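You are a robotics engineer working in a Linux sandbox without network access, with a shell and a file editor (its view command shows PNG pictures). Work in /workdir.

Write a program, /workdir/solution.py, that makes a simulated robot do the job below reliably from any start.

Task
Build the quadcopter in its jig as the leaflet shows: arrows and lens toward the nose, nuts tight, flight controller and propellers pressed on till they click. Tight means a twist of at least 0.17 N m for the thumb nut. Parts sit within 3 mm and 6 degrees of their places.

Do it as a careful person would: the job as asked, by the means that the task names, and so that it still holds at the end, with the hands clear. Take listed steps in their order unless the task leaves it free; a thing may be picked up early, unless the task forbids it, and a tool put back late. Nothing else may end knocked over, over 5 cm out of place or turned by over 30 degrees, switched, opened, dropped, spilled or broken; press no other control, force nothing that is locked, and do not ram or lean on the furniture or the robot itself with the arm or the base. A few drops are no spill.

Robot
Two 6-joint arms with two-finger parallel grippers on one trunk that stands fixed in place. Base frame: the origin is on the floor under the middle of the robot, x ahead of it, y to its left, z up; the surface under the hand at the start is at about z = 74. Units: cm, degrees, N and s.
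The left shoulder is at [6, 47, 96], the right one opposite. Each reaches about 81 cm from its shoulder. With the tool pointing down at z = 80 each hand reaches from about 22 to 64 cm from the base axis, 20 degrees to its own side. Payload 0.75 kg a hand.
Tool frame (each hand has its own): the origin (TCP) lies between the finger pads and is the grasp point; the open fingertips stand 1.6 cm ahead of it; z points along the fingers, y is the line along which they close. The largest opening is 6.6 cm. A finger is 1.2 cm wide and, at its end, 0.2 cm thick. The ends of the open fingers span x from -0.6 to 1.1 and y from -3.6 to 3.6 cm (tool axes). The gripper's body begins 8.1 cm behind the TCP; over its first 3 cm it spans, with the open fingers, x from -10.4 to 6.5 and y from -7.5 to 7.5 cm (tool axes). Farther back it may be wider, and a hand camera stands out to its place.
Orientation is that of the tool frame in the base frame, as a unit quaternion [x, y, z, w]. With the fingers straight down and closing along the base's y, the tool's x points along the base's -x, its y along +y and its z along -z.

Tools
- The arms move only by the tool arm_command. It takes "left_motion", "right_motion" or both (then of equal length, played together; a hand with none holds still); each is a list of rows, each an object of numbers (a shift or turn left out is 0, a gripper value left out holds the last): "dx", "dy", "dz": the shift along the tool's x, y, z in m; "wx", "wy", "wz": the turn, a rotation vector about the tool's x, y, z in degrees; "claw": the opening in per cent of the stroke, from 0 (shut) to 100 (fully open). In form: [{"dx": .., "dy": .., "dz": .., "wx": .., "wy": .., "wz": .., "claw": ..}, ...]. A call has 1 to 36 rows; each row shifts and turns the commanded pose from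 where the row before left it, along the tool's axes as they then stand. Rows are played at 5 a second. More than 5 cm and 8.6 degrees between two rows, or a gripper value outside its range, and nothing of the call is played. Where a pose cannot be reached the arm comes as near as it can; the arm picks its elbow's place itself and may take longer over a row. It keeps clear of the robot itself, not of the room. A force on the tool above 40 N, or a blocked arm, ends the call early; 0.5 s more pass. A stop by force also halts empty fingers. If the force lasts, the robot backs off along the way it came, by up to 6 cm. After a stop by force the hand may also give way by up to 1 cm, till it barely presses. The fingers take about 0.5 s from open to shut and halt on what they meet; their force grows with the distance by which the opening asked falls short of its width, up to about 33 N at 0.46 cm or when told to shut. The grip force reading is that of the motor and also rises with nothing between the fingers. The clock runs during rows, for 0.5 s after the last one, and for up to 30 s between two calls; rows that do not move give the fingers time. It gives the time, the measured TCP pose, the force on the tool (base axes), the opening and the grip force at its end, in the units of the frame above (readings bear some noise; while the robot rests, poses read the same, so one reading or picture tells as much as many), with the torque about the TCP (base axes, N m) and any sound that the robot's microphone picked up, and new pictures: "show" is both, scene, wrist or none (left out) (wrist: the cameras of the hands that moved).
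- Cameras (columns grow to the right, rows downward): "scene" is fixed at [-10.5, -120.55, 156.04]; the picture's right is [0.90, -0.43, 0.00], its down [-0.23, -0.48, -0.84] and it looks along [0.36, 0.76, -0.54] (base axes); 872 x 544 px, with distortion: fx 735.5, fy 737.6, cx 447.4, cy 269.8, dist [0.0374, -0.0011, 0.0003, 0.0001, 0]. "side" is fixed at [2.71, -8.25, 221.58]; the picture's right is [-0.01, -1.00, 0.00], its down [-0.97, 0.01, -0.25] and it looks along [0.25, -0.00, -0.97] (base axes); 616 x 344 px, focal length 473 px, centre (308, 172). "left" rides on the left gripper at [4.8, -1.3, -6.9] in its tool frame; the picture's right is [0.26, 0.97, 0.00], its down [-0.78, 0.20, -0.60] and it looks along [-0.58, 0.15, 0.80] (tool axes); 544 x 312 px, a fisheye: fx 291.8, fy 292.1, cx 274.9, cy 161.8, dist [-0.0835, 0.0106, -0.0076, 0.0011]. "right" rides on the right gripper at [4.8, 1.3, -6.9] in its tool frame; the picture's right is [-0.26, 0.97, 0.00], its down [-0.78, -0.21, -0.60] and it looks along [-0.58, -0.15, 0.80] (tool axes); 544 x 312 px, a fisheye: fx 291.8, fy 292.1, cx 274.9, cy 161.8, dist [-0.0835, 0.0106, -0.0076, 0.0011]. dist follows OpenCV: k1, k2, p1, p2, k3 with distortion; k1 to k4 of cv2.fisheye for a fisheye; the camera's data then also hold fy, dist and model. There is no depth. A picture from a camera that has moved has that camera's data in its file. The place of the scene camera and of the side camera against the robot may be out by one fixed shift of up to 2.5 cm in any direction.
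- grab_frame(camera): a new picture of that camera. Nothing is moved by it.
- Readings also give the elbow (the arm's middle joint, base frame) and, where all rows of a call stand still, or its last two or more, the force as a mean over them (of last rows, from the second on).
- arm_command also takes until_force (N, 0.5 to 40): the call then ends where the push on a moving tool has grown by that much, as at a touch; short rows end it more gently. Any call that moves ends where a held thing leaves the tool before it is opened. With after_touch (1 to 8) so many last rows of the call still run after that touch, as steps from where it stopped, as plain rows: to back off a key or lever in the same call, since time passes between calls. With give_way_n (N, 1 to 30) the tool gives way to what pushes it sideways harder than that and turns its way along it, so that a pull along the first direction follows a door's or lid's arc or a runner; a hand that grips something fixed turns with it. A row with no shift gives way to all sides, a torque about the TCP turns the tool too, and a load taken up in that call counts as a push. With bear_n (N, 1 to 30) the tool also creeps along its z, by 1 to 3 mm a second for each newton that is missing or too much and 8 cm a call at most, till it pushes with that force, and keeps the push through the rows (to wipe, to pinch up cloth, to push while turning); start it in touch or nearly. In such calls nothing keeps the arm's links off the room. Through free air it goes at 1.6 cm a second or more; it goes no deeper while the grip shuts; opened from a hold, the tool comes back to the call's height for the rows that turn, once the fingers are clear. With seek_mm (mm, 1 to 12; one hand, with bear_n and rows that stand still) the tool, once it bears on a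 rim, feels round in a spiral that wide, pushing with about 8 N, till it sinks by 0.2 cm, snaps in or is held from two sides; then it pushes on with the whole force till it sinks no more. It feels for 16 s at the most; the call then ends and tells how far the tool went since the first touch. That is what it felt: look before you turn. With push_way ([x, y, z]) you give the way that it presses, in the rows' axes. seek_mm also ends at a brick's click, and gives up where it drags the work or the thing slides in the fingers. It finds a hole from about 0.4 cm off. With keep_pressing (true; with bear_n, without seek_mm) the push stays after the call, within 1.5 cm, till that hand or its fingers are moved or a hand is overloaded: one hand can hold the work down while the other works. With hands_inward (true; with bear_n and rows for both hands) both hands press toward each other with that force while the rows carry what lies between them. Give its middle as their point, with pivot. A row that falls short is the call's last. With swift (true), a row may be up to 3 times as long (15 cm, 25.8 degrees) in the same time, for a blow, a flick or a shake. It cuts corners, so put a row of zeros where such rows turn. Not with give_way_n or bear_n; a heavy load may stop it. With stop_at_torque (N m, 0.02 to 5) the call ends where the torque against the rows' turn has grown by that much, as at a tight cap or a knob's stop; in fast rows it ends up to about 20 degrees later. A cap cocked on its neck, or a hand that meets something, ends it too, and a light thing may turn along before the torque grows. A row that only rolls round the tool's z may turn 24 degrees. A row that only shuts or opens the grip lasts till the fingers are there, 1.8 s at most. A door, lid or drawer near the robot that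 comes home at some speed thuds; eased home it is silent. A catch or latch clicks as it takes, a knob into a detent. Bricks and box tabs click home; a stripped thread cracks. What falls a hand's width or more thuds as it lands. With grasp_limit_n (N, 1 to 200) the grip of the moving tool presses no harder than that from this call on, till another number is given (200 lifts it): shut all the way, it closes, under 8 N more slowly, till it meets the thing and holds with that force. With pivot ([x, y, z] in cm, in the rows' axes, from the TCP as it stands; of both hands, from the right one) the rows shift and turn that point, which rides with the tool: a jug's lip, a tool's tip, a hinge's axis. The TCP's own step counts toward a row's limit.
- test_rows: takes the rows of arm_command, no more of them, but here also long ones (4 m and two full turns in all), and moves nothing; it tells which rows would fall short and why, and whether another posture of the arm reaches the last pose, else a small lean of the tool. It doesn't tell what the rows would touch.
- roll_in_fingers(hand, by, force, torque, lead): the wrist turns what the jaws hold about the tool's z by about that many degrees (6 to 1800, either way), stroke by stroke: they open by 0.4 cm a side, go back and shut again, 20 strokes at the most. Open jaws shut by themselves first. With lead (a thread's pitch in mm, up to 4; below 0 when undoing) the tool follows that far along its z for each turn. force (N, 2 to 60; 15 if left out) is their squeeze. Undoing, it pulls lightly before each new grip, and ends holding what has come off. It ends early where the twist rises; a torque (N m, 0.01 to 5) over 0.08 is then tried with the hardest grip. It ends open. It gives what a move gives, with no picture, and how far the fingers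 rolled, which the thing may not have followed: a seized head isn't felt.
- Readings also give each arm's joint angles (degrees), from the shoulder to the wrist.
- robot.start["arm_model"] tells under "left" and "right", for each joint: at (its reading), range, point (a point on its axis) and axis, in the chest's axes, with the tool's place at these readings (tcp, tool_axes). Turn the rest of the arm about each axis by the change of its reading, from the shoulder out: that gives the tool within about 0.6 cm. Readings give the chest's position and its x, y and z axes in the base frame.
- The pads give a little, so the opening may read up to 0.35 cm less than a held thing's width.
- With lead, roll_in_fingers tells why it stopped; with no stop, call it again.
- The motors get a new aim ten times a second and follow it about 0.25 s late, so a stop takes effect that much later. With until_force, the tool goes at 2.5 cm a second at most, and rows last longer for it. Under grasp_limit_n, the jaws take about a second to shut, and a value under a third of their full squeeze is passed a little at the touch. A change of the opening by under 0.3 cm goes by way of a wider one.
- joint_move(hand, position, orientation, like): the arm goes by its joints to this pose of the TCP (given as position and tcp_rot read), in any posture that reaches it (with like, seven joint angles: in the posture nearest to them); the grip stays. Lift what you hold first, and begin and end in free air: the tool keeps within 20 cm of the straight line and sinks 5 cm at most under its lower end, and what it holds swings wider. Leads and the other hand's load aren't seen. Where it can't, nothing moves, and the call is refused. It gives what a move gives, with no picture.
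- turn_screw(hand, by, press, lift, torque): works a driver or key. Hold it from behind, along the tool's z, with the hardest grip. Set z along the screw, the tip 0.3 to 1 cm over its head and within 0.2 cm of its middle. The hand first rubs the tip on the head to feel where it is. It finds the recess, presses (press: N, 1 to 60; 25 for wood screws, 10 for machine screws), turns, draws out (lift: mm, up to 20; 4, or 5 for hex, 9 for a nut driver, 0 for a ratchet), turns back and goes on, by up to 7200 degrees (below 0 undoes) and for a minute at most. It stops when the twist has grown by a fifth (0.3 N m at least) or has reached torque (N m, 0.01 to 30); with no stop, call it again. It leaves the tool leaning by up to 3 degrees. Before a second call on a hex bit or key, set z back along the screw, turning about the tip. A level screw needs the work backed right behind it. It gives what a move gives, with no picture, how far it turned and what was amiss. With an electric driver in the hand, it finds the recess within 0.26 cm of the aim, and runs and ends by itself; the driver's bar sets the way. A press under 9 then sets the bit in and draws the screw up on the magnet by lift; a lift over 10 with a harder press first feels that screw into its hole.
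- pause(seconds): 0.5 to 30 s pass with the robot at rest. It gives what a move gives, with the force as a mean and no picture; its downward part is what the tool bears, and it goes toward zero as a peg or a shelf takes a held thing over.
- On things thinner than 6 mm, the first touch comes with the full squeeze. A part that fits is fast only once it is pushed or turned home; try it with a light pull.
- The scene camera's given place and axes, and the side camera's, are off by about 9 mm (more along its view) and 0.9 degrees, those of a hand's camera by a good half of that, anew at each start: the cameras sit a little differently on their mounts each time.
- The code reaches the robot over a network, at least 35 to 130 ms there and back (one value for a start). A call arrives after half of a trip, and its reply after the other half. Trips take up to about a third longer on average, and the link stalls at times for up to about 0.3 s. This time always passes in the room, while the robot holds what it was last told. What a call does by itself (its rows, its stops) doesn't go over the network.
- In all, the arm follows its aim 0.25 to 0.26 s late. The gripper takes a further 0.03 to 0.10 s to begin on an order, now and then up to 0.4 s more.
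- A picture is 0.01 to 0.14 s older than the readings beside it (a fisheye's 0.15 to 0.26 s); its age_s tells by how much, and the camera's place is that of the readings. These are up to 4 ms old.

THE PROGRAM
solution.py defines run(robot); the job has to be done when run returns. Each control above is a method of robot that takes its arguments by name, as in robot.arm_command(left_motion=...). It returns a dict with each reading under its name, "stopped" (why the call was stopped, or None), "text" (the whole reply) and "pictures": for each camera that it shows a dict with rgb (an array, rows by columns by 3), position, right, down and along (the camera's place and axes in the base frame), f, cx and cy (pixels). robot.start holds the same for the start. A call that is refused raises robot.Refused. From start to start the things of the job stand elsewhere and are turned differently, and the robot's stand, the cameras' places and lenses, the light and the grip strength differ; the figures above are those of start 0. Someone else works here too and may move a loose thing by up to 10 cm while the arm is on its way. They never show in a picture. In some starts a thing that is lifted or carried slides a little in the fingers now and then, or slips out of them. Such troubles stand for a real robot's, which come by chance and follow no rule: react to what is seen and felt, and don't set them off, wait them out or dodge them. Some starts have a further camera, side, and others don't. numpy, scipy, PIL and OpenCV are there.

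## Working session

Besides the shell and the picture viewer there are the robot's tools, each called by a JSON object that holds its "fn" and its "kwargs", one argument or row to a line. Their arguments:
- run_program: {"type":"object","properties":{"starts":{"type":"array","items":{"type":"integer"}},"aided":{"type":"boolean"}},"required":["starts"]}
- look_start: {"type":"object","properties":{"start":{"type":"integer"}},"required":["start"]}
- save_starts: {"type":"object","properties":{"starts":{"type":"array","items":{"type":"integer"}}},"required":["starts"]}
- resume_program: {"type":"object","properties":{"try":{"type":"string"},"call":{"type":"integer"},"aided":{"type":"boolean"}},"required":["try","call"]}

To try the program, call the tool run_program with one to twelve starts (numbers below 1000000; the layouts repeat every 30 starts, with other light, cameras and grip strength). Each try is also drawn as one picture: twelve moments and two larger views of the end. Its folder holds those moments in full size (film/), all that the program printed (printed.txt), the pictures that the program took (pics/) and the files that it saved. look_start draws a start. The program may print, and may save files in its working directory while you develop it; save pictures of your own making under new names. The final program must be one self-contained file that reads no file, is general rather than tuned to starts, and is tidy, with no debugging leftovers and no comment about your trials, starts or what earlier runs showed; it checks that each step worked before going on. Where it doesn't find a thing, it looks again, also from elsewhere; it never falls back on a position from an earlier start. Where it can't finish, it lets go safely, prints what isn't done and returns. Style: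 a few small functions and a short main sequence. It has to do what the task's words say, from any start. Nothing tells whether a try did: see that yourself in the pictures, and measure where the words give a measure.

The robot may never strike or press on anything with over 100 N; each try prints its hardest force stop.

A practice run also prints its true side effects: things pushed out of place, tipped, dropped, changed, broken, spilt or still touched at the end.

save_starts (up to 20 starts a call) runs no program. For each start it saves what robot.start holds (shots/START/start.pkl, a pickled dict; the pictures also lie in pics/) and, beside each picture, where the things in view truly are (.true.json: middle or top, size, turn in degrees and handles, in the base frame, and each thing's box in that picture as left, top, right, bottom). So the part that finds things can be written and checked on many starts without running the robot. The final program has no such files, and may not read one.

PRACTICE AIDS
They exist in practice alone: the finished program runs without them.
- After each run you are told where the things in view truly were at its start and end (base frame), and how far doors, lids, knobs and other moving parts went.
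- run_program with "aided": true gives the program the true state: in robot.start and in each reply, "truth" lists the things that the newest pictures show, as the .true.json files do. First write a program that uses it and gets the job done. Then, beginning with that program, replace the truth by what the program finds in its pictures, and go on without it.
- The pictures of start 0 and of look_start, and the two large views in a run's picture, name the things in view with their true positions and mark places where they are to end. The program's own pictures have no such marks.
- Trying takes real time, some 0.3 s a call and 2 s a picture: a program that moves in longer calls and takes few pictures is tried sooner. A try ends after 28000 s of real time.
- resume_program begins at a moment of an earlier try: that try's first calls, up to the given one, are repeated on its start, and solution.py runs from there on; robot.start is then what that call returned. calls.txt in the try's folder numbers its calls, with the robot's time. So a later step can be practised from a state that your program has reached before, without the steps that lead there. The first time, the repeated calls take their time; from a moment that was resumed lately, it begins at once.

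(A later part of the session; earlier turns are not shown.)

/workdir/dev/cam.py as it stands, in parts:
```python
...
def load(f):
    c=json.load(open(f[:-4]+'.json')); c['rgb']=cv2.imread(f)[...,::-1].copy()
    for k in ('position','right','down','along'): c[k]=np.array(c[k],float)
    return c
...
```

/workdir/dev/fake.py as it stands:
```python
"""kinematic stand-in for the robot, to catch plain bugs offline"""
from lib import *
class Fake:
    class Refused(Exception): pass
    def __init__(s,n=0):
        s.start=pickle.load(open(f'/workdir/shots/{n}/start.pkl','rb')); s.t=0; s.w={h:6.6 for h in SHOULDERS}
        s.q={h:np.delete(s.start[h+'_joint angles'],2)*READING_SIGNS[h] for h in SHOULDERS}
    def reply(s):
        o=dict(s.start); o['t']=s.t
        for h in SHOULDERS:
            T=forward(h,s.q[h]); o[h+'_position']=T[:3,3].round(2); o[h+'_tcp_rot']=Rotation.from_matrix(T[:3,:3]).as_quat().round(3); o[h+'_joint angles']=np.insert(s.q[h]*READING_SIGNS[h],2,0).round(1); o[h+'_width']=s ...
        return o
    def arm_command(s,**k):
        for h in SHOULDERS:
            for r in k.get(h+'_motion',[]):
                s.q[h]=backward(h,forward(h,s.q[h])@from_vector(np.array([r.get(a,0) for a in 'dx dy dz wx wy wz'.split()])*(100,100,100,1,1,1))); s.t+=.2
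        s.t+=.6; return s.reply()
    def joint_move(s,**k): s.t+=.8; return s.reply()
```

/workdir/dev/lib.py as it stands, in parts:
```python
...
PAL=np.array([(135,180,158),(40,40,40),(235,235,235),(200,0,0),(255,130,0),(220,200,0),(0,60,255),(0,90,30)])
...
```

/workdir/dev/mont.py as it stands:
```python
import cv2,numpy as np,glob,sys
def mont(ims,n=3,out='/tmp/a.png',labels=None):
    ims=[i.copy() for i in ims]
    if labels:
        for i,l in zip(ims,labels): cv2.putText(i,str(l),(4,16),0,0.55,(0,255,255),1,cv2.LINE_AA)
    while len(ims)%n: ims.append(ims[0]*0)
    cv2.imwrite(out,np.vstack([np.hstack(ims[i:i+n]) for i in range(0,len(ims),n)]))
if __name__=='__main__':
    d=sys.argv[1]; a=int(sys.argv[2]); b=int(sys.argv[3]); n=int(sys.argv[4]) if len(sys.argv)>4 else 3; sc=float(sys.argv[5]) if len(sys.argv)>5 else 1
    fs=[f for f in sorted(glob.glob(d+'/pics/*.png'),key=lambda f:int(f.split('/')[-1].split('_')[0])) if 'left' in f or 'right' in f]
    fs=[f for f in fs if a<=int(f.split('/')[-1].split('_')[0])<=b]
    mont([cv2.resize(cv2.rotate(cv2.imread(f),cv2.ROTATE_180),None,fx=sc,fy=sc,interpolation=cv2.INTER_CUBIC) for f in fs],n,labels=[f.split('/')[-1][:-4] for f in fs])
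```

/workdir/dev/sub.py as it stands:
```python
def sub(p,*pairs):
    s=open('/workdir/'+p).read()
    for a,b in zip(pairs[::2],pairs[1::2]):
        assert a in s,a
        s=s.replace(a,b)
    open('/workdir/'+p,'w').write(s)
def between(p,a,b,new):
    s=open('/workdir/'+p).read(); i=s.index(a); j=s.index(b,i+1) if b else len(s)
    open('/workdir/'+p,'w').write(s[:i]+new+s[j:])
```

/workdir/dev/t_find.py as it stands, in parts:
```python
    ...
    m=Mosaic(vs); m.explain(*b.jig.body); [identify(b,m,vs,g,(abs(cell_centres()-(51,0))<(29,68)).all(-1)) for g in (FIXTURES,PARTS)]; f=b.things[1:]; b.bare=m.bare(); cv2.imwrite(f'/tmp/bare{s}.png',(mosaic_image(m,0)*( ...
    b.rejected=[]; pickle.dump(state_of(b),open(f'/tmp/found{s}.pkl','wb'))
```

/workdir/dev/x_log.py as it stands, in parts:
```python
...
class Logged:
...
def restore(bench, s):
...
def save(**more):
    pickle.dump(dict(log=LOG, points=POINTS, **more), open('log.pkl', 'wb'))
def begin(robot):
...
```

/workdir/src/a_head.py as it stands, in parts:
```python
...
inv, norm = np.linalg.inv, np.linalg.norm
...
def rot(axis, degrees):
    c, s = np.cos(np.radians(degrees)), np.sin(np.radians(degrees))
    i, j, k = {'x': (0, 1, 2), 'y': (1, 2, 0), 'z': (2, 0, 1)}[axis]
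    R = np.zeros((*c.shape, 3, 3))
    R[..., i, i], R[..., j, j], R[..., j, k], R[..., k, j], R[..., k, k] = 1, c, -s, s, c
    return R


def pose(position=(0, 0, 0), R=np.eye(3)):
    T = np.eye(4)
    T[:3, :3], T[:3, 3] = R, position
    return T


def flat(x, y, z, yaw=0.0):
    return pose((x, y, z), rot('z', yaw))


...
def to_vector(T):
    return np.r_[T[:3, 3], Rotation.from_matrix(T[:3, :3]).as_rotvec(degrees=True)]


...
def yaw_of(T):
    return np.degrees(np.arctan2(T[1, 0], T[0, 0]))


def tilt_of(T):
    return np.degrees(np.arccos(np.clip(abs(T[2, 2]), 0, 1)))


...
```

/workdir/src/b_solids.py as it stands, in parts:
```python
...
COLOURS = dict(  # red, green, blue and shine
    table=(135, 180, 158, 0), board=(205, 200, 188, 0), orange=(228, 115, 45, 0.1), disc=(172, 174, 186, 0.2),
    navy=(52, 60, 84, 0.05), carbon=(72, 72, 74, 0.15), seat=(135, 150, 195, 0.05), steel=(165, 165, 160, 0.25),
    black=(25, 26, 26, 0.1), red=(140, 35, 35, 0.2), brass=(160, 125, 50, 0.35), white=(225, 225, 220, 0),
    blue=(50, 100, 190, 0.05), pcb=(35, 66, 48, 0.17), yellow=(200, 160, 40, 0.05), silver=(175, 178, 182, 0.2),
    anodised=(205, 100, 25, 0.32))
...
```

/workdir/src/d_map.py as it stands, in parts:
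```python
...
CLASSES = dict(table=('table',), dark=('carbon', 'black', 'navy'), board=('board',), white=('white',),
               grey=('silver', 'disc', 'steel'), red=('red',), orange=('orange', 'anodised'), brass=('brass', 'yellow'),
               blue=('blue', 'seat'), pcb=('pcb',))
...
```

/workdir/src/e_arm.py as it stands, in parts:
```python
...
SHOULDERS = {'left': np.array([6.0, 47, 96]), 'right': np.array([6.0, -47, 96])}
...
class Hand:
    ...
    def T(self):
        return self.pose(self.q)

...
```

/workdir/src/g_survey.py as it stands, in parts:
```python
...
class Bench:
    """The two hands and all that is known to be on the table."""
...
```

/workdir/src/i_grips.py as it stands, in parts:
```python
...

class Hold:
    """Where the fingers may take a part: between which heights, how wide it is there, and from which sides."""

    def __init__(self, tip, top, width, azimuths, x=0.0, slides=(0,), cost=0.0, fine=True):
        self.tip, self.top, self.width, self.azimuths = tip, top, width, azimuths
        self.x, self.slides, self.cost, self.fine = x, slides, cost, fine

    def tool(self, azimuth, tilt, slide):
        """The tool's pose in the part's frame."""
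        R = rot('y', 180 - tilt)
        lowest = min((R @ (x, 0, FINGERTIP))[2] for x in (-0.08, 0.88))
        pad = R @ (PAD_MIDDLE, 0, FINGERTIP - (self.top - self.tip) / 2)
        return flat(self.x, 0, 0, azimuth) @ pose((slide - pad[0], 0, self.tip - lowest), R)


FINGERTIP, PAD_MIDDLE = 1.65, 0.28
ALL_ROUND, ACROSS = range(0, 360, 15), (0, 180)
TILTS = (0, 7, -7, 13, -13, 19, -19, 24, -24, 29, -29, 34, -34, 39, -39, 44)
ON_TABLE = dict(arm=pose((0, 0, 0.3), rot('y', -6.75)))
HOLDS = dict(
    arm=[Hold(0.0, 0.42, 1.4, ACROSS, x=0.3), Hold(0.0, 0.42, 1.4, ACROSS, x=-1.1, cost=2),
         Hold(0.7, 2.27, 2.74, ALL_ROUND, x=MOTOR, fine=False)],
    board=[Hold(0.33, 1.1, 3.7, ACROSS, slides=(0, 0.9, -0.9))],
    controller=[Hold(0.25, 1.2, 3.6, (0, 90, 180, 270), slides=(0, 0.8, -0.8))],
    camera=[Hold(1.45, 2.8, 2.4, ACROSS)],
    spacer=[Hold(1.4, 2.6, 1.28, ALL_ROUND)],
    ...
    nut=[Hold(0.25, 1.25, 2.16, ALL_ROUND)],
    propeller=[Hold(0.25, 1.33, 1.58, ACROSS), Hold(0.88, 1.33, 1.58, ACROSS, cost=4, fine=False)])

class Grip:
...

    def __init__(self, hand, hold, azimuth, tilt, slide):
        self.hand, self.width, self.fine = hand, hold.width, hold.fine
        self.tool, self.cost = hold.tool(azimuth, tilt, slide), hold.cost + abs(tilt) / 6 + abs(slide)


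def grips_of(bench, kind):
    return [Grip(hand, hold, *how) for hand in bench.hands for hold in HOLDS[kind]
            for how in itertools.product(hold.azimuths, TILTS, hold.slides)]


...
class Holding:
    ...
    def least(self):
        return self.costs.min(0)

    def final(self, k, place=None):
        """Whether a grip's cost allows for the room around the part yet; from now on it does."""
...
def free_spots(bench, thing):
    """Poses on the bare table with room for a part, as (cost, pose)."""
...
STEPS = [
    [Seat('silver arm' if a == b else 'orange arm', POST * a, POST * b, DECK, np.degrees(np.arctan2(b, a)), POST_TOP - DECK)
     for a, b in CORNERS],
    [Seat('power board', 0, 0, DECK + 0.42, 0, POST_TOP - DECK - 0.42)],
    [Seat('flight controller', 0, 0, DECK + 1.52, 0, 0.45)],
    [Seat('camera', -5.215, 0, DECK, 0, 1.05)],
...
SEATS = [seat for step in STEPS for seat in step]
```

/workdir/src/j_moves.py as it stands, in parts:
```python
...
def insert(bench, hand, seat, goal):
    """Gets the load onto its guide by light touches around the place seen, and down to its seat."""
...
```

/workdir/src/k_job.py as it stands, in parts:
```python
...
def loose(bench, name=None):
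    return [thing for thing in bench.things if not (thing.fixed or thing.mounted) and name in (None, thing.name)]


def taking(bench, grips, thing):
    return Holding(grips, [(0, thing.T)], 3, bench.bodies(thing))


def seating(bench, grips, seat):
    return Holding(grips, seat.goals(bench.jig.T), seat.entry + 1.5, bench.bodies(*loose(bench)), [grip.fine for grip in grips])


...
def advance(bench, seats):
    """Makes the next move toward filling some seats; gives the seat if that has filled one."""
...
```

View /tmp/a.png

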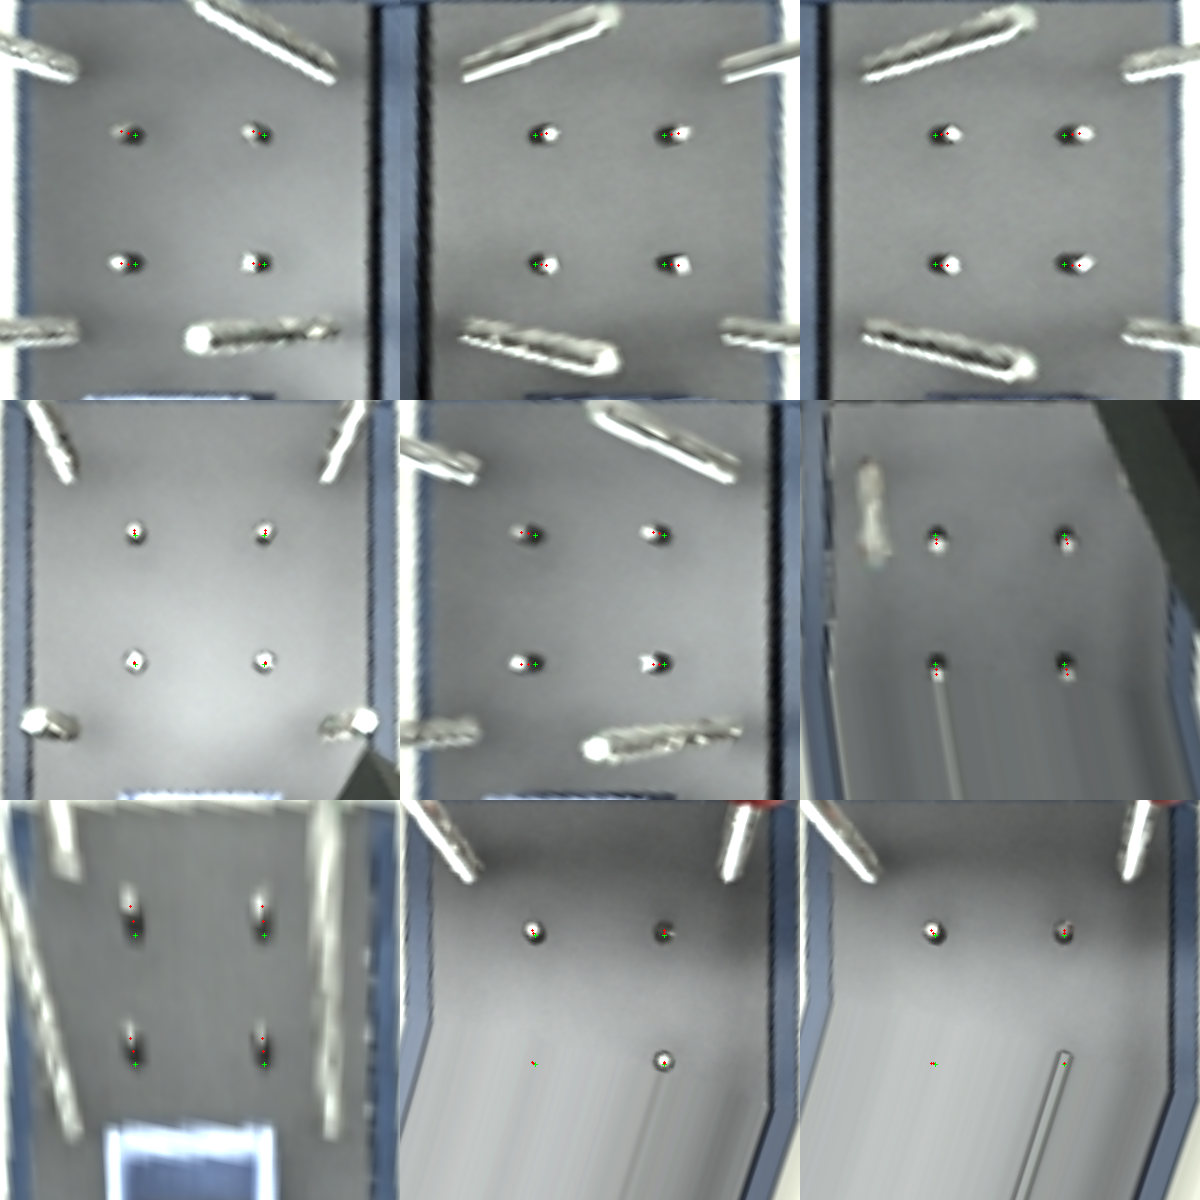

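```bash
cd /workdir && python3 - <<'E'
import sys; sys.path.insert(0,'/workdir/dev')
from sub import *
between('dev/lib.py','PAL=',None,'''PAL=np.array([COLOURS[p[0]][:3] for p in CLASSES.values()])
def mosaic_image(m,k=1): return (m.shares[k]@PAL/np.maximum(m.shares[k].sum(-1,keepdims=True),1)).astype(np.uint8)[::-1,::-1,::-1].copy()
''')
E
(python3 dev/t_find.py 0 2 5 8 > /tmp/f1.txt 2>&1 &  python3 dev/t_find.py 10 17 22 25 > /tmp/f2.txt 2>&1; wait); cat /tmp/f1.txt /tmp/f2.txt | cut -c1-200; python3 -c "
import sys; sys.path.insert(0,'dev')
from lib import *
mont([cv2.resize(cv2.imread(f'/tmp/bare{s}.png'),None,fx=.7,fy=.7) for s in (0,2,5,8,10,17,22,25)],2)"
```

```text
0 23 21.879373788833618
  REJ silver arm [0.17] [48.9 27.9 75.9] err [0.28 0.08 0.08] -179.8 tilt [-1.2 -0.8]
  missing set()
2 23 21.79712724685669
      orange arm [0.25] [41.3 21.1 76.2] err [-0.61  0.2   0.03] 0.4 tilt [-0.2 -2.5]
  REJ silver arm [0.12] [40.7 50.9 75.7] err [-0.58  0.3  -0.12] -179.2 tilt [0.9 4. ]
  missing set()
5 23 21.32891273498535
  REJ silver arm [0.11] [36.8 48.8 75.8] err [ 0.14 -0.04  0.01] 179.3 tilt [-3.2  3.9]
  missing set()
8 23 21.614944219589233
      spacer [0.27] [63.8 -7.7 75.3] err [-0.26 -0.31 -0.  ] -0.0 tilt [-0.1 -0.3]
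      spacer [0.25] [ 64.5 -17.7  75.3] err [-0.34 -0.35 -0.02] 0.0 tilt [-0.2 -0.1]
      orange arm [0.24] [43.  46.9 75.9] err [ 0.02 -0.11  0.09] 0.0 tilt [ 0.1 -7.3]
      orange arm [0.19] [56.6 47.6 75.9] err [ 0.01 -0.22  0.13] -0.2 tilt [ 0.1 -7.1]
  REJ silver arm [0.16] [32.9 46.  75.8] err [-0.07 -0.25  0.02] 178.7 tilt [ 2.  -1.1]
  missing set()
10 23 23.86978530883789
      nut [0.26] [ 33.6 -62.   74.6] err [0. 0. 0.] 0.0 tilt [-0.  0.]
  REJ silver arm [0.17] [42.6  1.3 75.7] err [-0.02  0.4  -0.14] -179.4 tilt [-1.2  1.7]
  REJ silver arm [0.17] [35.  31.1 75.8] err [-0.29  0.28 -0.05] 178.9 tilt [-1.9  1.3]
  missing set()
17 23 21.288127899169922
      spacer [0.27] [ 60.6 -13.9  75.2] err [ 0.07 -0.22 -0.06] -0.0 tilt [ 0.1 -0.7]
  REJ silver arm [0.14] [48.4 23.4 75.9] err [ 0.39 -0.18  0.05] 178.6 tilt [-2.6  3.1]
  missing set()
22 23 21.001423835754395
  REJ silver arm [0.15] [59.6 14.9 75.8] err [-0.46  0.17 -0.02] 179.9 tilt [0.2 4.6]
  missing set()
25 23 21.312834978103638
      spacer [0.27] [ 46.6 -52.7  75.3] err [-0.33 -0.17 -0.  ] 0.0 tilt [ 0. -0.]
      spacer [0.24] [ 26.6 -50.3  75.3] err [-0.3  -0.06 -0.  ] -0.0 tilt [-0.  0.]
  REJ silver arm [0.18] [46.1 33.8 76.1] err [ 0.22 -0.26  0.26] 179.2 tilt [5. 4.]
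  REJ silver arm [0.17] [60.6 25.1 75.8] err [ 0.32 -0.27  0.01] -179.4 tilt [-3.5  3.3]
  missing set()
```

View /tmp/a.png

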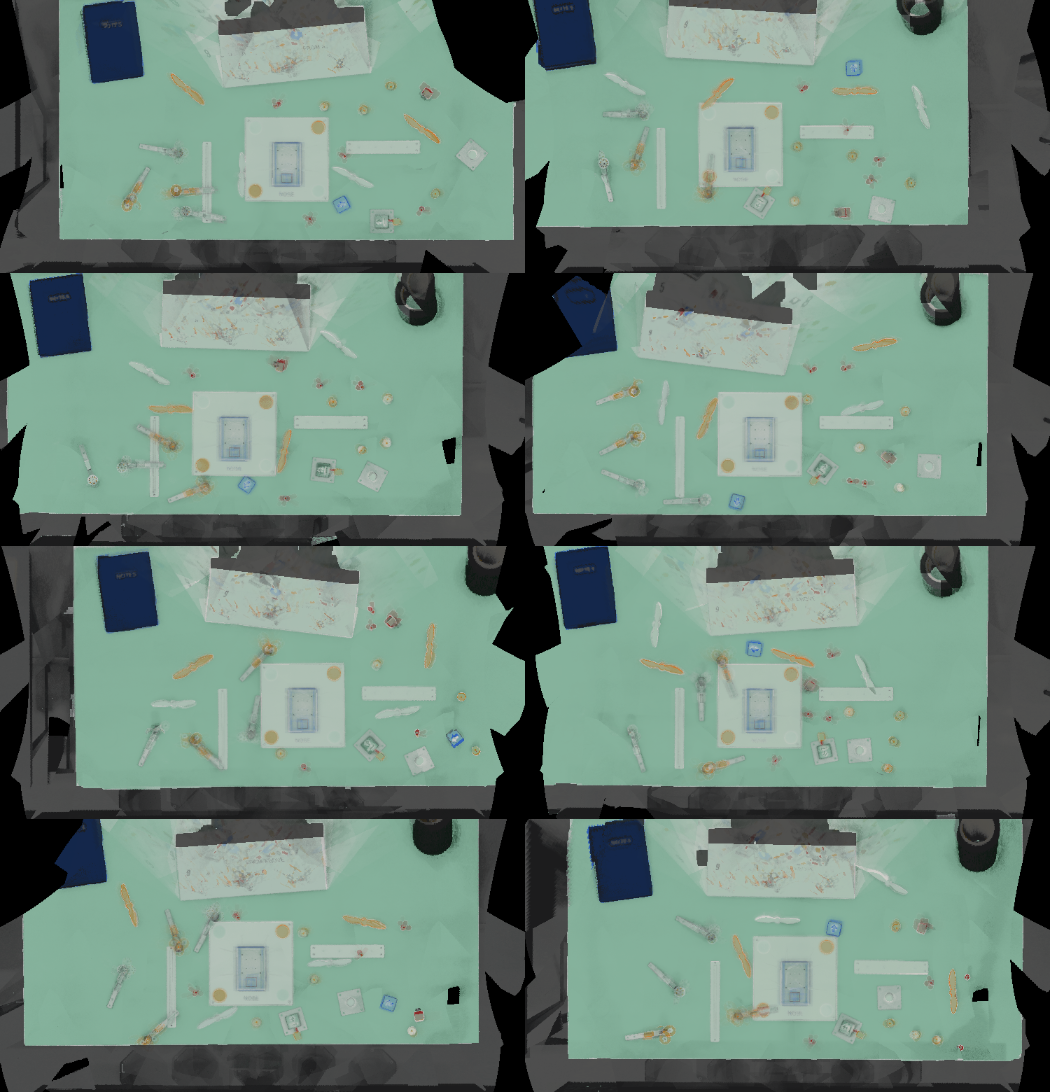

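```bash
cd /workdir && cat > dev/x_job.py <<'E'

UNTIL = 5
def run(robot):
    robot, bench = begin(robot)
    try:
        for step in STEPS[:UNTIL]:
            while seats := [seat for seat in step if SEATS.index(seat) not in bench.filled]:
                advance(bench, seats)
    except Exception:
        traceback.print_exc(file=__import__('sys').stdout)
    finally:
        save()
E
cat > dev/t_plan.py <<'E'
import sys; sys.path.insert(0,'/workdir/dev')
from runlib import *
def pick(bench,thing,grip): grip.hand.load=thing
def set_down(bench,hand,spot): hand.load.T=spot; hand.load=None
def insert(bench,hand,seat,goal): return goal
def let_go(*a): pass
def see_thing(*a): pass
def checkpoint(*a): pass
for s in sys.argv[1:]:
    b=Bench(Logged(Fake(int(s)))); restore(b,pickle.load(open(f'/tmp/found{s}.pkl','rb'))); print(s,b.jig.T[:2,3]); t0=time.time()
    for step in STEPS:
        while seats := [seat for seat in step if SEATS.index(seat) not in b.filled]: advance(b, seats)
    print(time.time()-t0)
E
python3 dev/t_plan.py 0 2
```

```text
0 [46.306 -8.061]
  mount silver arm [29.8 12.4] 3.2 right 19 [ 2.6  2.6  2.   0.   0.  45. ]
numpy/linalg/_linalg.py:2431: RuntimeWarning: invalid value encountered in det
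  r = _umath_linalg.det(a, signature=signature)
Traceback (most recent call last):
  File "/workdir/dev/t_plan.py", line 12, in <module>
    while seats := [seat for seat in step if SEATS.index(seat) not in b.filled]: advance(b, seats)
                                                                                 ~~~~~~~^^^^^^^^^^
  File "/workdir/src/k_job.py", line 50, in advance
    pick(bench, thing, grip)
    ~~~~^^^^^^^^^^^^^^^^^^^^
  File "/workdir/src/j_moves.py", line 51, in pick
    bench.go(hand, next(q for q in above if q is not None), OPEN)
    ~~~~~~~~^^^^^^^^^^^^^^^^^^^^^^^^^^^^^^^^^^^^^^^^^^^^^^^^^^^^^
  File "/workdir/src/g_survey.py", line 53, in go
    self.travel(hand, goal, opening)
    ~~~~~~~~~~~^^^^^^^^^^^^^^^^^^^^^
  File "/workdir/src/g_survey.py", line 59, in travel
    hand.follow(route(hand, goal, self.bodies(hand.load), points), opening=opening)
    ~~~~~~~~~~~^^^^^^^^^^^^^^^^^^^^^^^^^^^^^^^^^^^^^^^^^^^^^^^^^^^^^^^^^^^^^^^^^^^^
  File "/workdir/src/e_arm.py", line 157, in follow
    return self.play(aims, **options)
           ~~~~~~~~~^^^^^^^^^^^^^^^^^
  File "/workdir/src/e_arm.py", line 144, in play
    self.read(self.robot.arm_command(**{f'{self.side}_motion': rows[first:first + 36]}, **options))
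              ~~~~~~~~~~~~~~~~~~~~~~^^^^^^^^^^^^^^^^^^^^^^^^^^^^^^^^^^^^^^^^^^^^^^^^^^^^^^^^^^^^^^
  File "<string>", line 10, in call
  File "/workdir/dev/fake.py", line 17, in arm_command
    s.t+=.6; return s.reply()
                    ~~~~~~~^^
  File "/workdir/dev/fake.py", line 11, in reply
    T=forward(h,s.q[h]); o[h+'_position']=T[:3,3].round(2); o[h+'_tcp_rot']=Rotation.from_matrix(T[:3,:3]).as_quat().round(3); o[h+'_joint angles']=np.insert(s.q[h]*READING_SIGNS[h],2,0).round(1); o[h+'_width']=s.w[h]
                                                                            ~~~~~~~~~~~~~~~~~~~~^^^^^^^^^^
  File "scipy/spatial/transform/_rotation.pyx", line 1159, in scipy.spatial.transform._rotation.Rotation.from_matrix
numpy.linalg.LinAlgError: SVD did not converge
```

```bash
cd /workdir && sed -i 's/^for s in sys.argv\[1:\]:/import lib; vars(lib).update(pick=pick,set_down=set_down,insert=insert,let_go=let_go,see_thing=see_thing,checkpoint=checkpoint)\n&/' dev/t_plan.py && python3 dev/t_plan.py 0 2
```

```text
0 [46.306 -8.061]
  mount silver arm [29.8 12.4] 3.2 right 19 [ 2.6  2.6  2.   0.   0.  45. ]
  mount orange arm [37.4 14.8] 3.4 left 19 [ -2.6   2.6   2.    0.    0.  135. ]
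  relay orange arm [41.8 32.8] 0.9 left 0 [28.4 -4.  74.3  4.7 -5.6 79.9]
  mount orange arm [28.4 -4. ] 0.0 right 0 [  2.6  -2.6   2.    0.    0.  -45. ]
  relay silver arm [49.7 31.6] 2.6 left 0 [28.4 -4.  74.3  4.7 -5.6 79.9]
  mount silver arm [28.4 -4. ] 1.7 right 0 [  -2.6   -2.6    2.    -0.    -0.  -135. ]
  mount power board [ 28.7 -35.1] 0.4 right 0 [-0.   0.   2.5  0.   0.   0. ]
  mount flight controller [ 33.5 -23.6] 0.0 right 0 [-0.   0.   3.6  0.   0.   0. ]
  mount camera [ 65.  -48.1] 0.8 right 0 [-5.2  0.   2.   0.   0.   0. ]
  mount spacer [ 29.4 -14.6] 0.0 right 0 [  2.6  -2.6   2.7   0.    0.  105. ]
  mount spacer [ 47.2 -24.5] 0.0 right 0 [ -2.6   2.6   2.7   0.    0.  105. ]
  mount spacer [ 31.9 -46.5] 0.1 right 0 [-2.6 -2.6  2.7  0.   0.  15. ]
  mount spacer [61.7 -5. ] 6.6 right 39 [ 2.6  2.6  2.7  0.   0.  30. ]
  mount top plate [ 47.6 -61. ] 0.0 right 0 [-0.   0.   5.3  0.   0.   0. ]
  mount nut [ 36.5 -50.5] 0.0 right 0 [ 2.6 -2.6  5.5  0.   0.   0. ]
  mount nut [ 60.3 -30.2] 0.0 right 0 [-2.6  2.6  5.5  0.   0.   0. ]
  mount nut [ 67.  -37.8] 2.2 right 13 [2.6 2.6 5.5 0.  0.  0. ]
  mount nut [ 61.3 -18.9] 2.2 right 13 [-2.6 -2.6  5.5  0.   0.   0. ]
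  mount white propeller [ 41.2 -26.9] 0.0 right 0 [ -9.   -9.    4.3   0.    0.  -45. ]
  mount orange propeller [ 54.9 -46.6] 0.0 right 0 [ 9.  -9.   4.3  0.   0.  45. ]
  relay white propeller [41.9  4.7] 7.1 left 7 [45.2  8.  74.   0.   0.   0. ]
  mount white propeller [45.2  8. ] 4.8 left 29 [  9.    9.    4.3   0.    0.  -45. ]Traceback (most recent call last):
  File "/workdir/dev/t_plan.py", line 13, in <module>
    while seats := [seat for seat in step if SEATS.index(seat) not in b.filled]: advance(b, seats)
                                                                                 ~~~~~~~^^^^^^^^^^
  File "/workdir/src/k_job.py", line 46, in advance
    return relay(bench, loose(bench, seat.name), seat)
  File "/workdir/src/k_job.py", line 24, in relay
    raise Unfinished(f'no way was found to bring a {thing.name} to its place')
lib.Unfinished: no way was found to bring a orange propeller to its place
```

```bash
cd /workdir && python3 - <<'E'
import sys; sys.path.insert(0,'/workdir/dev')
from sub import *
between('src/i_grips.py','class Hold:','FINGERTIP, PAD','''class Hold:
    """Where the fingers may take a part: between which heights, how wide it is there, and from which sides.

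    Only a fine hold will do for mounting it.
    """

    def __init__(self, tip, top, width, azimuths, x=0.0, slides=(0,), leans=(0,), cost=0.0, fine=True):
        self.tip, self.top, self.width, self.x, self.cost, self.fine = tip, top, width, x, cost, fine
        self.ways = list(itertools.product(azimuths, TILTS, leans, slides))

    def tool(self, azimuth, tilt, lean, slide):
        """The tool's pose in the part's frame."""
        R = rot('x', lean) @ rot('y', 180 - tilt)
        lowest = min((R @ (x, y, FINGERTIP))[2] for x in (-0.08, 0.88) for y in (-self.width / 2, self.width / 2))
        pad = R @ (PAD_MIDDLE, 0, FINGERTIP - (self.top - self.tip) / 2)
        return flat(self.x, 0, 0, azimuth) @ pose((slide - pad[0], -pad[1], self.tip - lowest), R)


''')
sub('src/i_grips.py',"ALL_ROUND, ACROSS = range(0, 360, 15), (0, 180)","ALL_ROUND, ACROSS, LEANS = range(0, 360, 15), (0, 180), (9, -9, 16, -16, 23, -23)",
"board=[Hold(0.33, 1.1, 3.7, ACROSS, slides=(0, 0.9, -0.9))]","board=[Hold(0.33, 1.1, 3.7, ACROSS, slides=(0, 0.9, -0.9)), Hold(0.33, 1.1, 3.7, (90, 270), cost=2)]",
"camera=[Hold(1.45, 2.8, 2.4, ACROSS)]","camera=[Hold(1.45, 2.8, 2.4, ACROSS), Hold(1.2, 2.8, 2.4, ACROSS, leans=LEANS, cost=3, fine=False)]",
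"Hold(0.88, 1.33, 1.58, ACROSS, cost=4, fine=False)])","Hold(0.88, 1.33, 1.58, ACROSS, cost=4, fine=False),\n               Hold(0.25, 1.33, 1.58, ACROSS, leans=LEANS, cost=3, fine=False)])",
"def __init__(self, hand, hold, azimuth, tilt, slide):","def __init__(self, hand, hold, azimuth, tilt, lean, slide):",
"self.tool, self.cost = hold.tool(azimuth, tilt, slide), hold.cost + abs(tilt) / 6 + abs(slide)","self.tool, self.cost = hold.tool(azimuth, tilt, lean, slide), hold.cost + abs(tilt) / 6 + abs(lean) / 3 + abs(slide)",
"""for hold in HOLDS[kind]
            for how in itertools.product(hold.azimuths, TILTS, hold.slides)]""","for hold in HOLDS[kind] for how in hold.ways]")
E
(python3 dev/t_plan.py 0 2 5 8 > /tmp/f1.txt 2>&1 &  python3 dev/t_plan.py 10 17 22 25 > /tmp/f2.txt 2>&1; wait); cat /tmp/f1.txt /tmp/f2.txt | grep -v 'mount.* [012]\.. \(left\|right\)' | cut -c1-120
```

```text
0 [46.306 -8.061]
  mount silver arm [29.8 12.4] 3.2 right 19 [ 2.6  2.6  2.   0.   0.  45. ]
  mount orange arm [37.4 14.8] 3.4 left 19 [ -2.6   2.6   2.    0.    0.  135. ]
  relay orange arm [41.8 32.8] 0.9 left 0 [28.4 -4.  74.3  4.7 -5.6 79.9]
  relay silver arm [49.7 31.6] 2.6 left 0 [28.4 -4.  74.3  4.7 -5.6 79.9]
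  mount spacer [61.7 -5. ] 6.6 right 39 [ 2.6  2.6  2.7  0.   0.  30. ]
  relay white propeller [41.9  4.7] 7.1 left 7 [45.2  8.  74.   0.   0.   0. ]
  mount white propeller [45.2  8. ] 4.8 left 29 [  9.    9.    4.3   0.    0.  -45. ]
  relay orange propeller [66.1 20.1] 12.4 left 23 [42.8  8.  74.   0.   0.   0. ]
9.87885046005249
2 [50.506 12.269]
Traceback (most recent call last):
  File "/workdir/dev/t_plan.py", line 13, in <module>
    while seats := [seat for seat in step if SEATS.index(seat) not in b.filled]: advance(b, seats)
                                                                                 ~~~~~~~^^^^^^^^^^
  File "/workdir/src/k_job.py", line 46, in advance
    return relay(bench, loose(bench, seat.name), seat)
  File "/workdir/src/k_job.py", line 24, in relay
    raise Unfinished(f'no way was found to bring a {thing.name} to its place')
lib.Unfinished: no way was found to bring a flight controller to its place
10 [ 46.271 -12.569]
  mount orange arm [30.2 12.1] 3.5 right 19 [  2.6  -2.6   2.    0.    0.  -45. ]
  relay silver arm [46.4  0.7] 1.2 left 0 [28.4 -4.  74.3  3.5 -6.1 59.9]
  relay orange arm [55.5  3.3] 6.3 left 19 [28.4 -1.6 74.3  2.4 -6.5 40. ]
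  relay silver arm [31.5 33. ] 3.1 left 0 [28.4 -1.6 74.3  2.4 -6.5 40. ]
  mount camera [ 70.5 -37.9] 5.0 right 29 [-5.2 -0.   2.   0.   0.  -0. ]
  mount spacer [ 68.7 -32.1] 3.2 right 19 [ -2.6   2.6   2.7   0.    0.  105. ]
  mount spacer [ 73.  -32.7] 5.9 right 34 [-2.6 -2.6  2.7  0.   0.  75. ]
  mount white propeller [46.9 24.2] 6.5 left 39 [  9.    9.    4.3   0.    0.  -45. ]
8.109378576278687
17 [46.152  6.868]
  relay orange arm [50.8 14.6] 2.7 left 0 [62.  27.2 74.3  0.  -6.7  0. ]
  relay power board [ 33.2 -11.6] 4.8 right 0 [ 28.4  -4.   74.    0.    0.  100. ]
  relay flight controller [62.3  8.3] 10.3 left 34 [28.4 10.4 74.   0.   0.   0. ]
  mount camera [51.8 -7.4] 7.6 right 39 [-5.2  0.   2.   0.   0.   0. ]
  mount spacer [43.9 -7. ] 3.2 right 19 [-2.6 -2.6  2.7  0.   0.  30. ]
  mount spacer [ 43.  -13.2] 5.4 right 24 [  2.6  -2.6   2.7   0.    0.  -30. ]
  mount spacer [ 60.6 -13.9] 6.5 right 29 [-2.6  2.6  2.7  0.   0.  45. ]
  mount top plate [ 33.4 -21.7] 4.8 right 29 [ -0.    0.    5.3   0.    0.  180. ]
  mount nut [ 43.5 -33.3] 3.2 right 19 [  -2.6   -2.6    5.5   -0.    -0.  -150. ]
  mount nut [ 36.  -31.5] 4.1 right 24 [  2.6  -2.6   5.5   0.    0.  -45. ]
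  mount nut [ 44.6 -18.8] 4.8 right 29 [ -2.6   2.6   5.5   0.    0.  -45. ]
  mount nut [ 28.3 -29.8] 6.5 right 39 [  2.6   2.6   5.5   0.    0.  -60. ]
  mount white propeller [69.3 36.4] 3.2 left 19 [  9.    9.    4.3   0.    0.  135. ]
  mount orange propeller [59.7 -2.6] 14.1 right 44 [ 9.  -9.   4.3  0.   0.  45. ]
7.399778842926025
22 [50.509  2.142]
  relay silver arm [40.3 41.9] 21.2 left 44 [ 40.4 -18.4  74.3  10.6  -0.  179.7]
  mount silver arm [ 40.4 -18.4] 3.1 right 13 [  -2.6   -2.6    2.    -0.    -0.  -135. ]
Traceback (most recent call last):
  File "/workdir/dev/t_plan.py", line 13, in <module>
    while seats := [seat for seat in step if SEATS.index(seat) not in b.filled]: advance(b, seats)
                                                                                 ~~~~~~~^^^^^^^^^^
  File "/workdir/src/k_job.py", line 46, in advance
    return relay(bench, loose(bench, seat.name), seat)
  File "/workdir/src/k_job.py", line 24, in relay
    raise Unfinished(f'no way was found to bring a {thing.name} to its place')
lib.Unfinished: no way was found to bring a silver arm to its place
```

```bash
cd /workdir && cat > /tmp/d.py <<'E'
import sys; sys.path.insert(0,'/workdir/dev')
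from runlib import *
for s,name,si in ((2,'flight controller',5),(22,'silver arm',0),(22,'orange arm',1),(22,'orange arm',2)):
    b=Bench(Logged(Fake(int(s)))); restore(b,pickle.load(open(f'/tmp/found{s}.pkl','rb')))
    for t in loose(b,name):
        g=grips_of(b,t.kind); src=taking(b,g,t); tg=seating(b,g,SEATS[si])
        print(s,name,t.T[:3,3],yaw_of(t.T),[norm(t.T[:2,3]-x[:2]).round(1) for x in SHOULDERS.values()])
        for nm,h in (('src',src),('tg',tg)):
            ks=np.flatnonzero(h.least<np.inf); n=len(ks)
            for k in ks:
                while h.least[k]<np.inf and not h.final(k): pass
            ks=sorted(np.flatnonzero(h.least<np.inf),key=lambda k:h.least[k])
            print('  ',nm,n,len(ks),[(g[k].hand.side[0],round(tilt_of(g[k].tool)),round(h.least[k],1).item()) for k in ks[:12]])
        print('   spots',len(free_spots(b,t)))
    print([ (t.name,to_vector(t.T)) for t in b.things if t.name=='leaflet'])
E
python3 /tmp/d.py
```

```text
2 flight controller [ 72.355 -19.85   73.919] -176.71287944877173 [np.float64(94.2), np.float64(71.7)]
   src 0 0 []
   tg 118 79 [('l', 0, 0.0), ('l', 0, 0.0), ('l', 0, 0.0), ('l', 0, 0.0), ('l', 0, 0.4), ('l', 0, 0.4), ('l', 0, 0.4), ('l', 0, 0.4), ('l', 0, 0.4), ('l', 0, 0.4), ('l', 0, 0.4), ('l', 0, 0.4)]
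   spots 8850
[('leaflet', array([74.214, 12.526, 74.55 , -0.185,  4.381, -3.507]))]
22 silver arm [40.304 41.889 74.344] -22.177823025113522 [np.float64(34.7), np.float64(95.3)]
   src 359 359 [('l', 0, 0.0), ('l', 0, 0.0), ('l', 0, 0.0), ('l', 0, 0.0), ('l', 0, 0.0), ('l', 0, 0.0), ('l', 0, 0.0), ('l', 0, 0.0), ('l', 0, 0.0), ('l', 0, 0.0), ('l', 0, 0.0), ('l', 0, 0.0)]
   tg 7 4 [('r', 34, 4.8), ('r', 39, 4.8), ('r', 44, 7.0), ('r', 29, 8.0)]
   spots 6177
22 silver arm [56.212 16.664 74.327] -28.925849066233397 [np.float64(58.7), np.float64(81.1)]
   src 66 60 [('l', 0, 0.0), ('l', 7, 0.6), ('l', 0, 1.0), ('l', 13, 1.1), ('l', 7, 1.6), ('l', 19, 1.8), ('l', 7, 1.8), ('l', 24, 2.0), ('l', 24, 2.0), ('l', 24, 2.0), ('l', 24, 2.0), ('l', 24, 2.0)]
   tg 7 4 [('r', 34, 4.8), ('r', 39, 4.8), ('r', 44, 7.0), ('r', 29, 8.0)]
   spots 5520
[('leaflet', array([70.121,  1.661, 74.576, -1.045,  5.162,  4.135]))]
22 orange arm [63.58  25.409 74.151] -163.31669308266876 [np.float64(61.5), np.float64(92.5)]
   src 254 254 [('l', 0, 0.0), ('l', 0, 0.0), ('l', 0, 0.0), ('l', 0, 0.0), ('l', 0, 0.0), ('l', 0, 0.0), ('l', 0, 0.0), ('l', 0, 0.0), ('l', 0, 0.0), ('l', 0, 0.0), ('l', 0, 0.0), ('l', 0, 0.0)]
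   tg 10 6 [('l', 24, 3.9), ('l', 29, 4.3), ('l', 24, 4.7), ('l', 34, 4.9), ('l', 39, 6.3), ('l', 19, 7.6)]
   spots 5650
22 orange arm [34.85  25.027 75.171] 131.722145550115 [np.float64(36.3), np.float64(77.6)]
   src 351 351 [('l', 0, 0.0), ('l', 0, 0.0), ('l', 0, 0.0), ('l', 0, 0.0), ('l', 0, 0.0), ('l', 0, 0.0), ('l', 0, 0.0), ('l', 0, 0.0), ('l', 0, 0.0), ('l', 0, 0.0), ('l', 0, 0.0), ('l', 0, 0.0)]
   tg 10 6 [('l', 24, 3.9), ('l', 29, 4.3), ('l', 24, 4.7), ('l', 34, 4.9), ('l', 39, 6.3), ('l', 19, 7.6)]
   spots 5528
[('leaflet', array([70.121,  1.661, 74.576, -1.045,  5.162,  4.135]))]
22 orange arm [63.58  25.409 74.151] -163.31669308266876 [np.float64(61.5), np.float64(92.5)]
   src 254 254 [('l', 0, 0.0), ('l', 0, 0.0), ('l', 0, 0.0), ('l', 0, 0.0), ('l', 0, 0.0), ('l', 0, 0.0), ('l', 0, 0.0), ('l', 0, 0.0), ('l', 0, 0.0), ('l', 0, 0.0), ('l', 0, 0.0), ('l', 0, 0.0)]
   tg 12 12 [('l', 7, 1.5), ('l', 19, 1.9), ('l', 13, 2.0), ('l', 7, 2.1), ('l', 24, 2.3), ('l', 13, 2.4), ('l', 19, 3.5), ('l', 29, 3.9), ('l', 24, 4.7), ('l', 29, 5.4), ('l', 34, 6.4), ('l', 34, 7.5)]
   spots 5650
22 orange arm [34.85  25.027 75.171] 131.722145550115 [np.float64(36.3), np.float64(77.6)]
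   src 351 351 [('l', 0, 0.0), ('l', 0, 0.0), ('l', 0, 0.0), ('l', 0, 0.0), ('l', 0, 0.0), ('l', 0, 0.0), ('l', 0, 0.0), ('l', 0, 0.0), ('l', 0, 0.0), ('l', 0, 0.0), ('l', 0, 0.0), ('l', 0, 0.0)]
   tg 12 12 [('l', 7, 1.5), ('l', 19, 1.9), ('l', 13, 2.0), ('l', 7, 2.1), ('l', 24, 2.3), ('l', 13, 2.4), ('l', 19, 3.5), ('l', 29, 3.9), ('l', 24, 4.7), ('l', 29, 5.4), ('l', 34, 6.4), ('l', 34, 7.5)]
   spots 5528
[('leaflet', array([70.121,  1.661, 74.576, -1.045,  5.162,  4.135]))]
```

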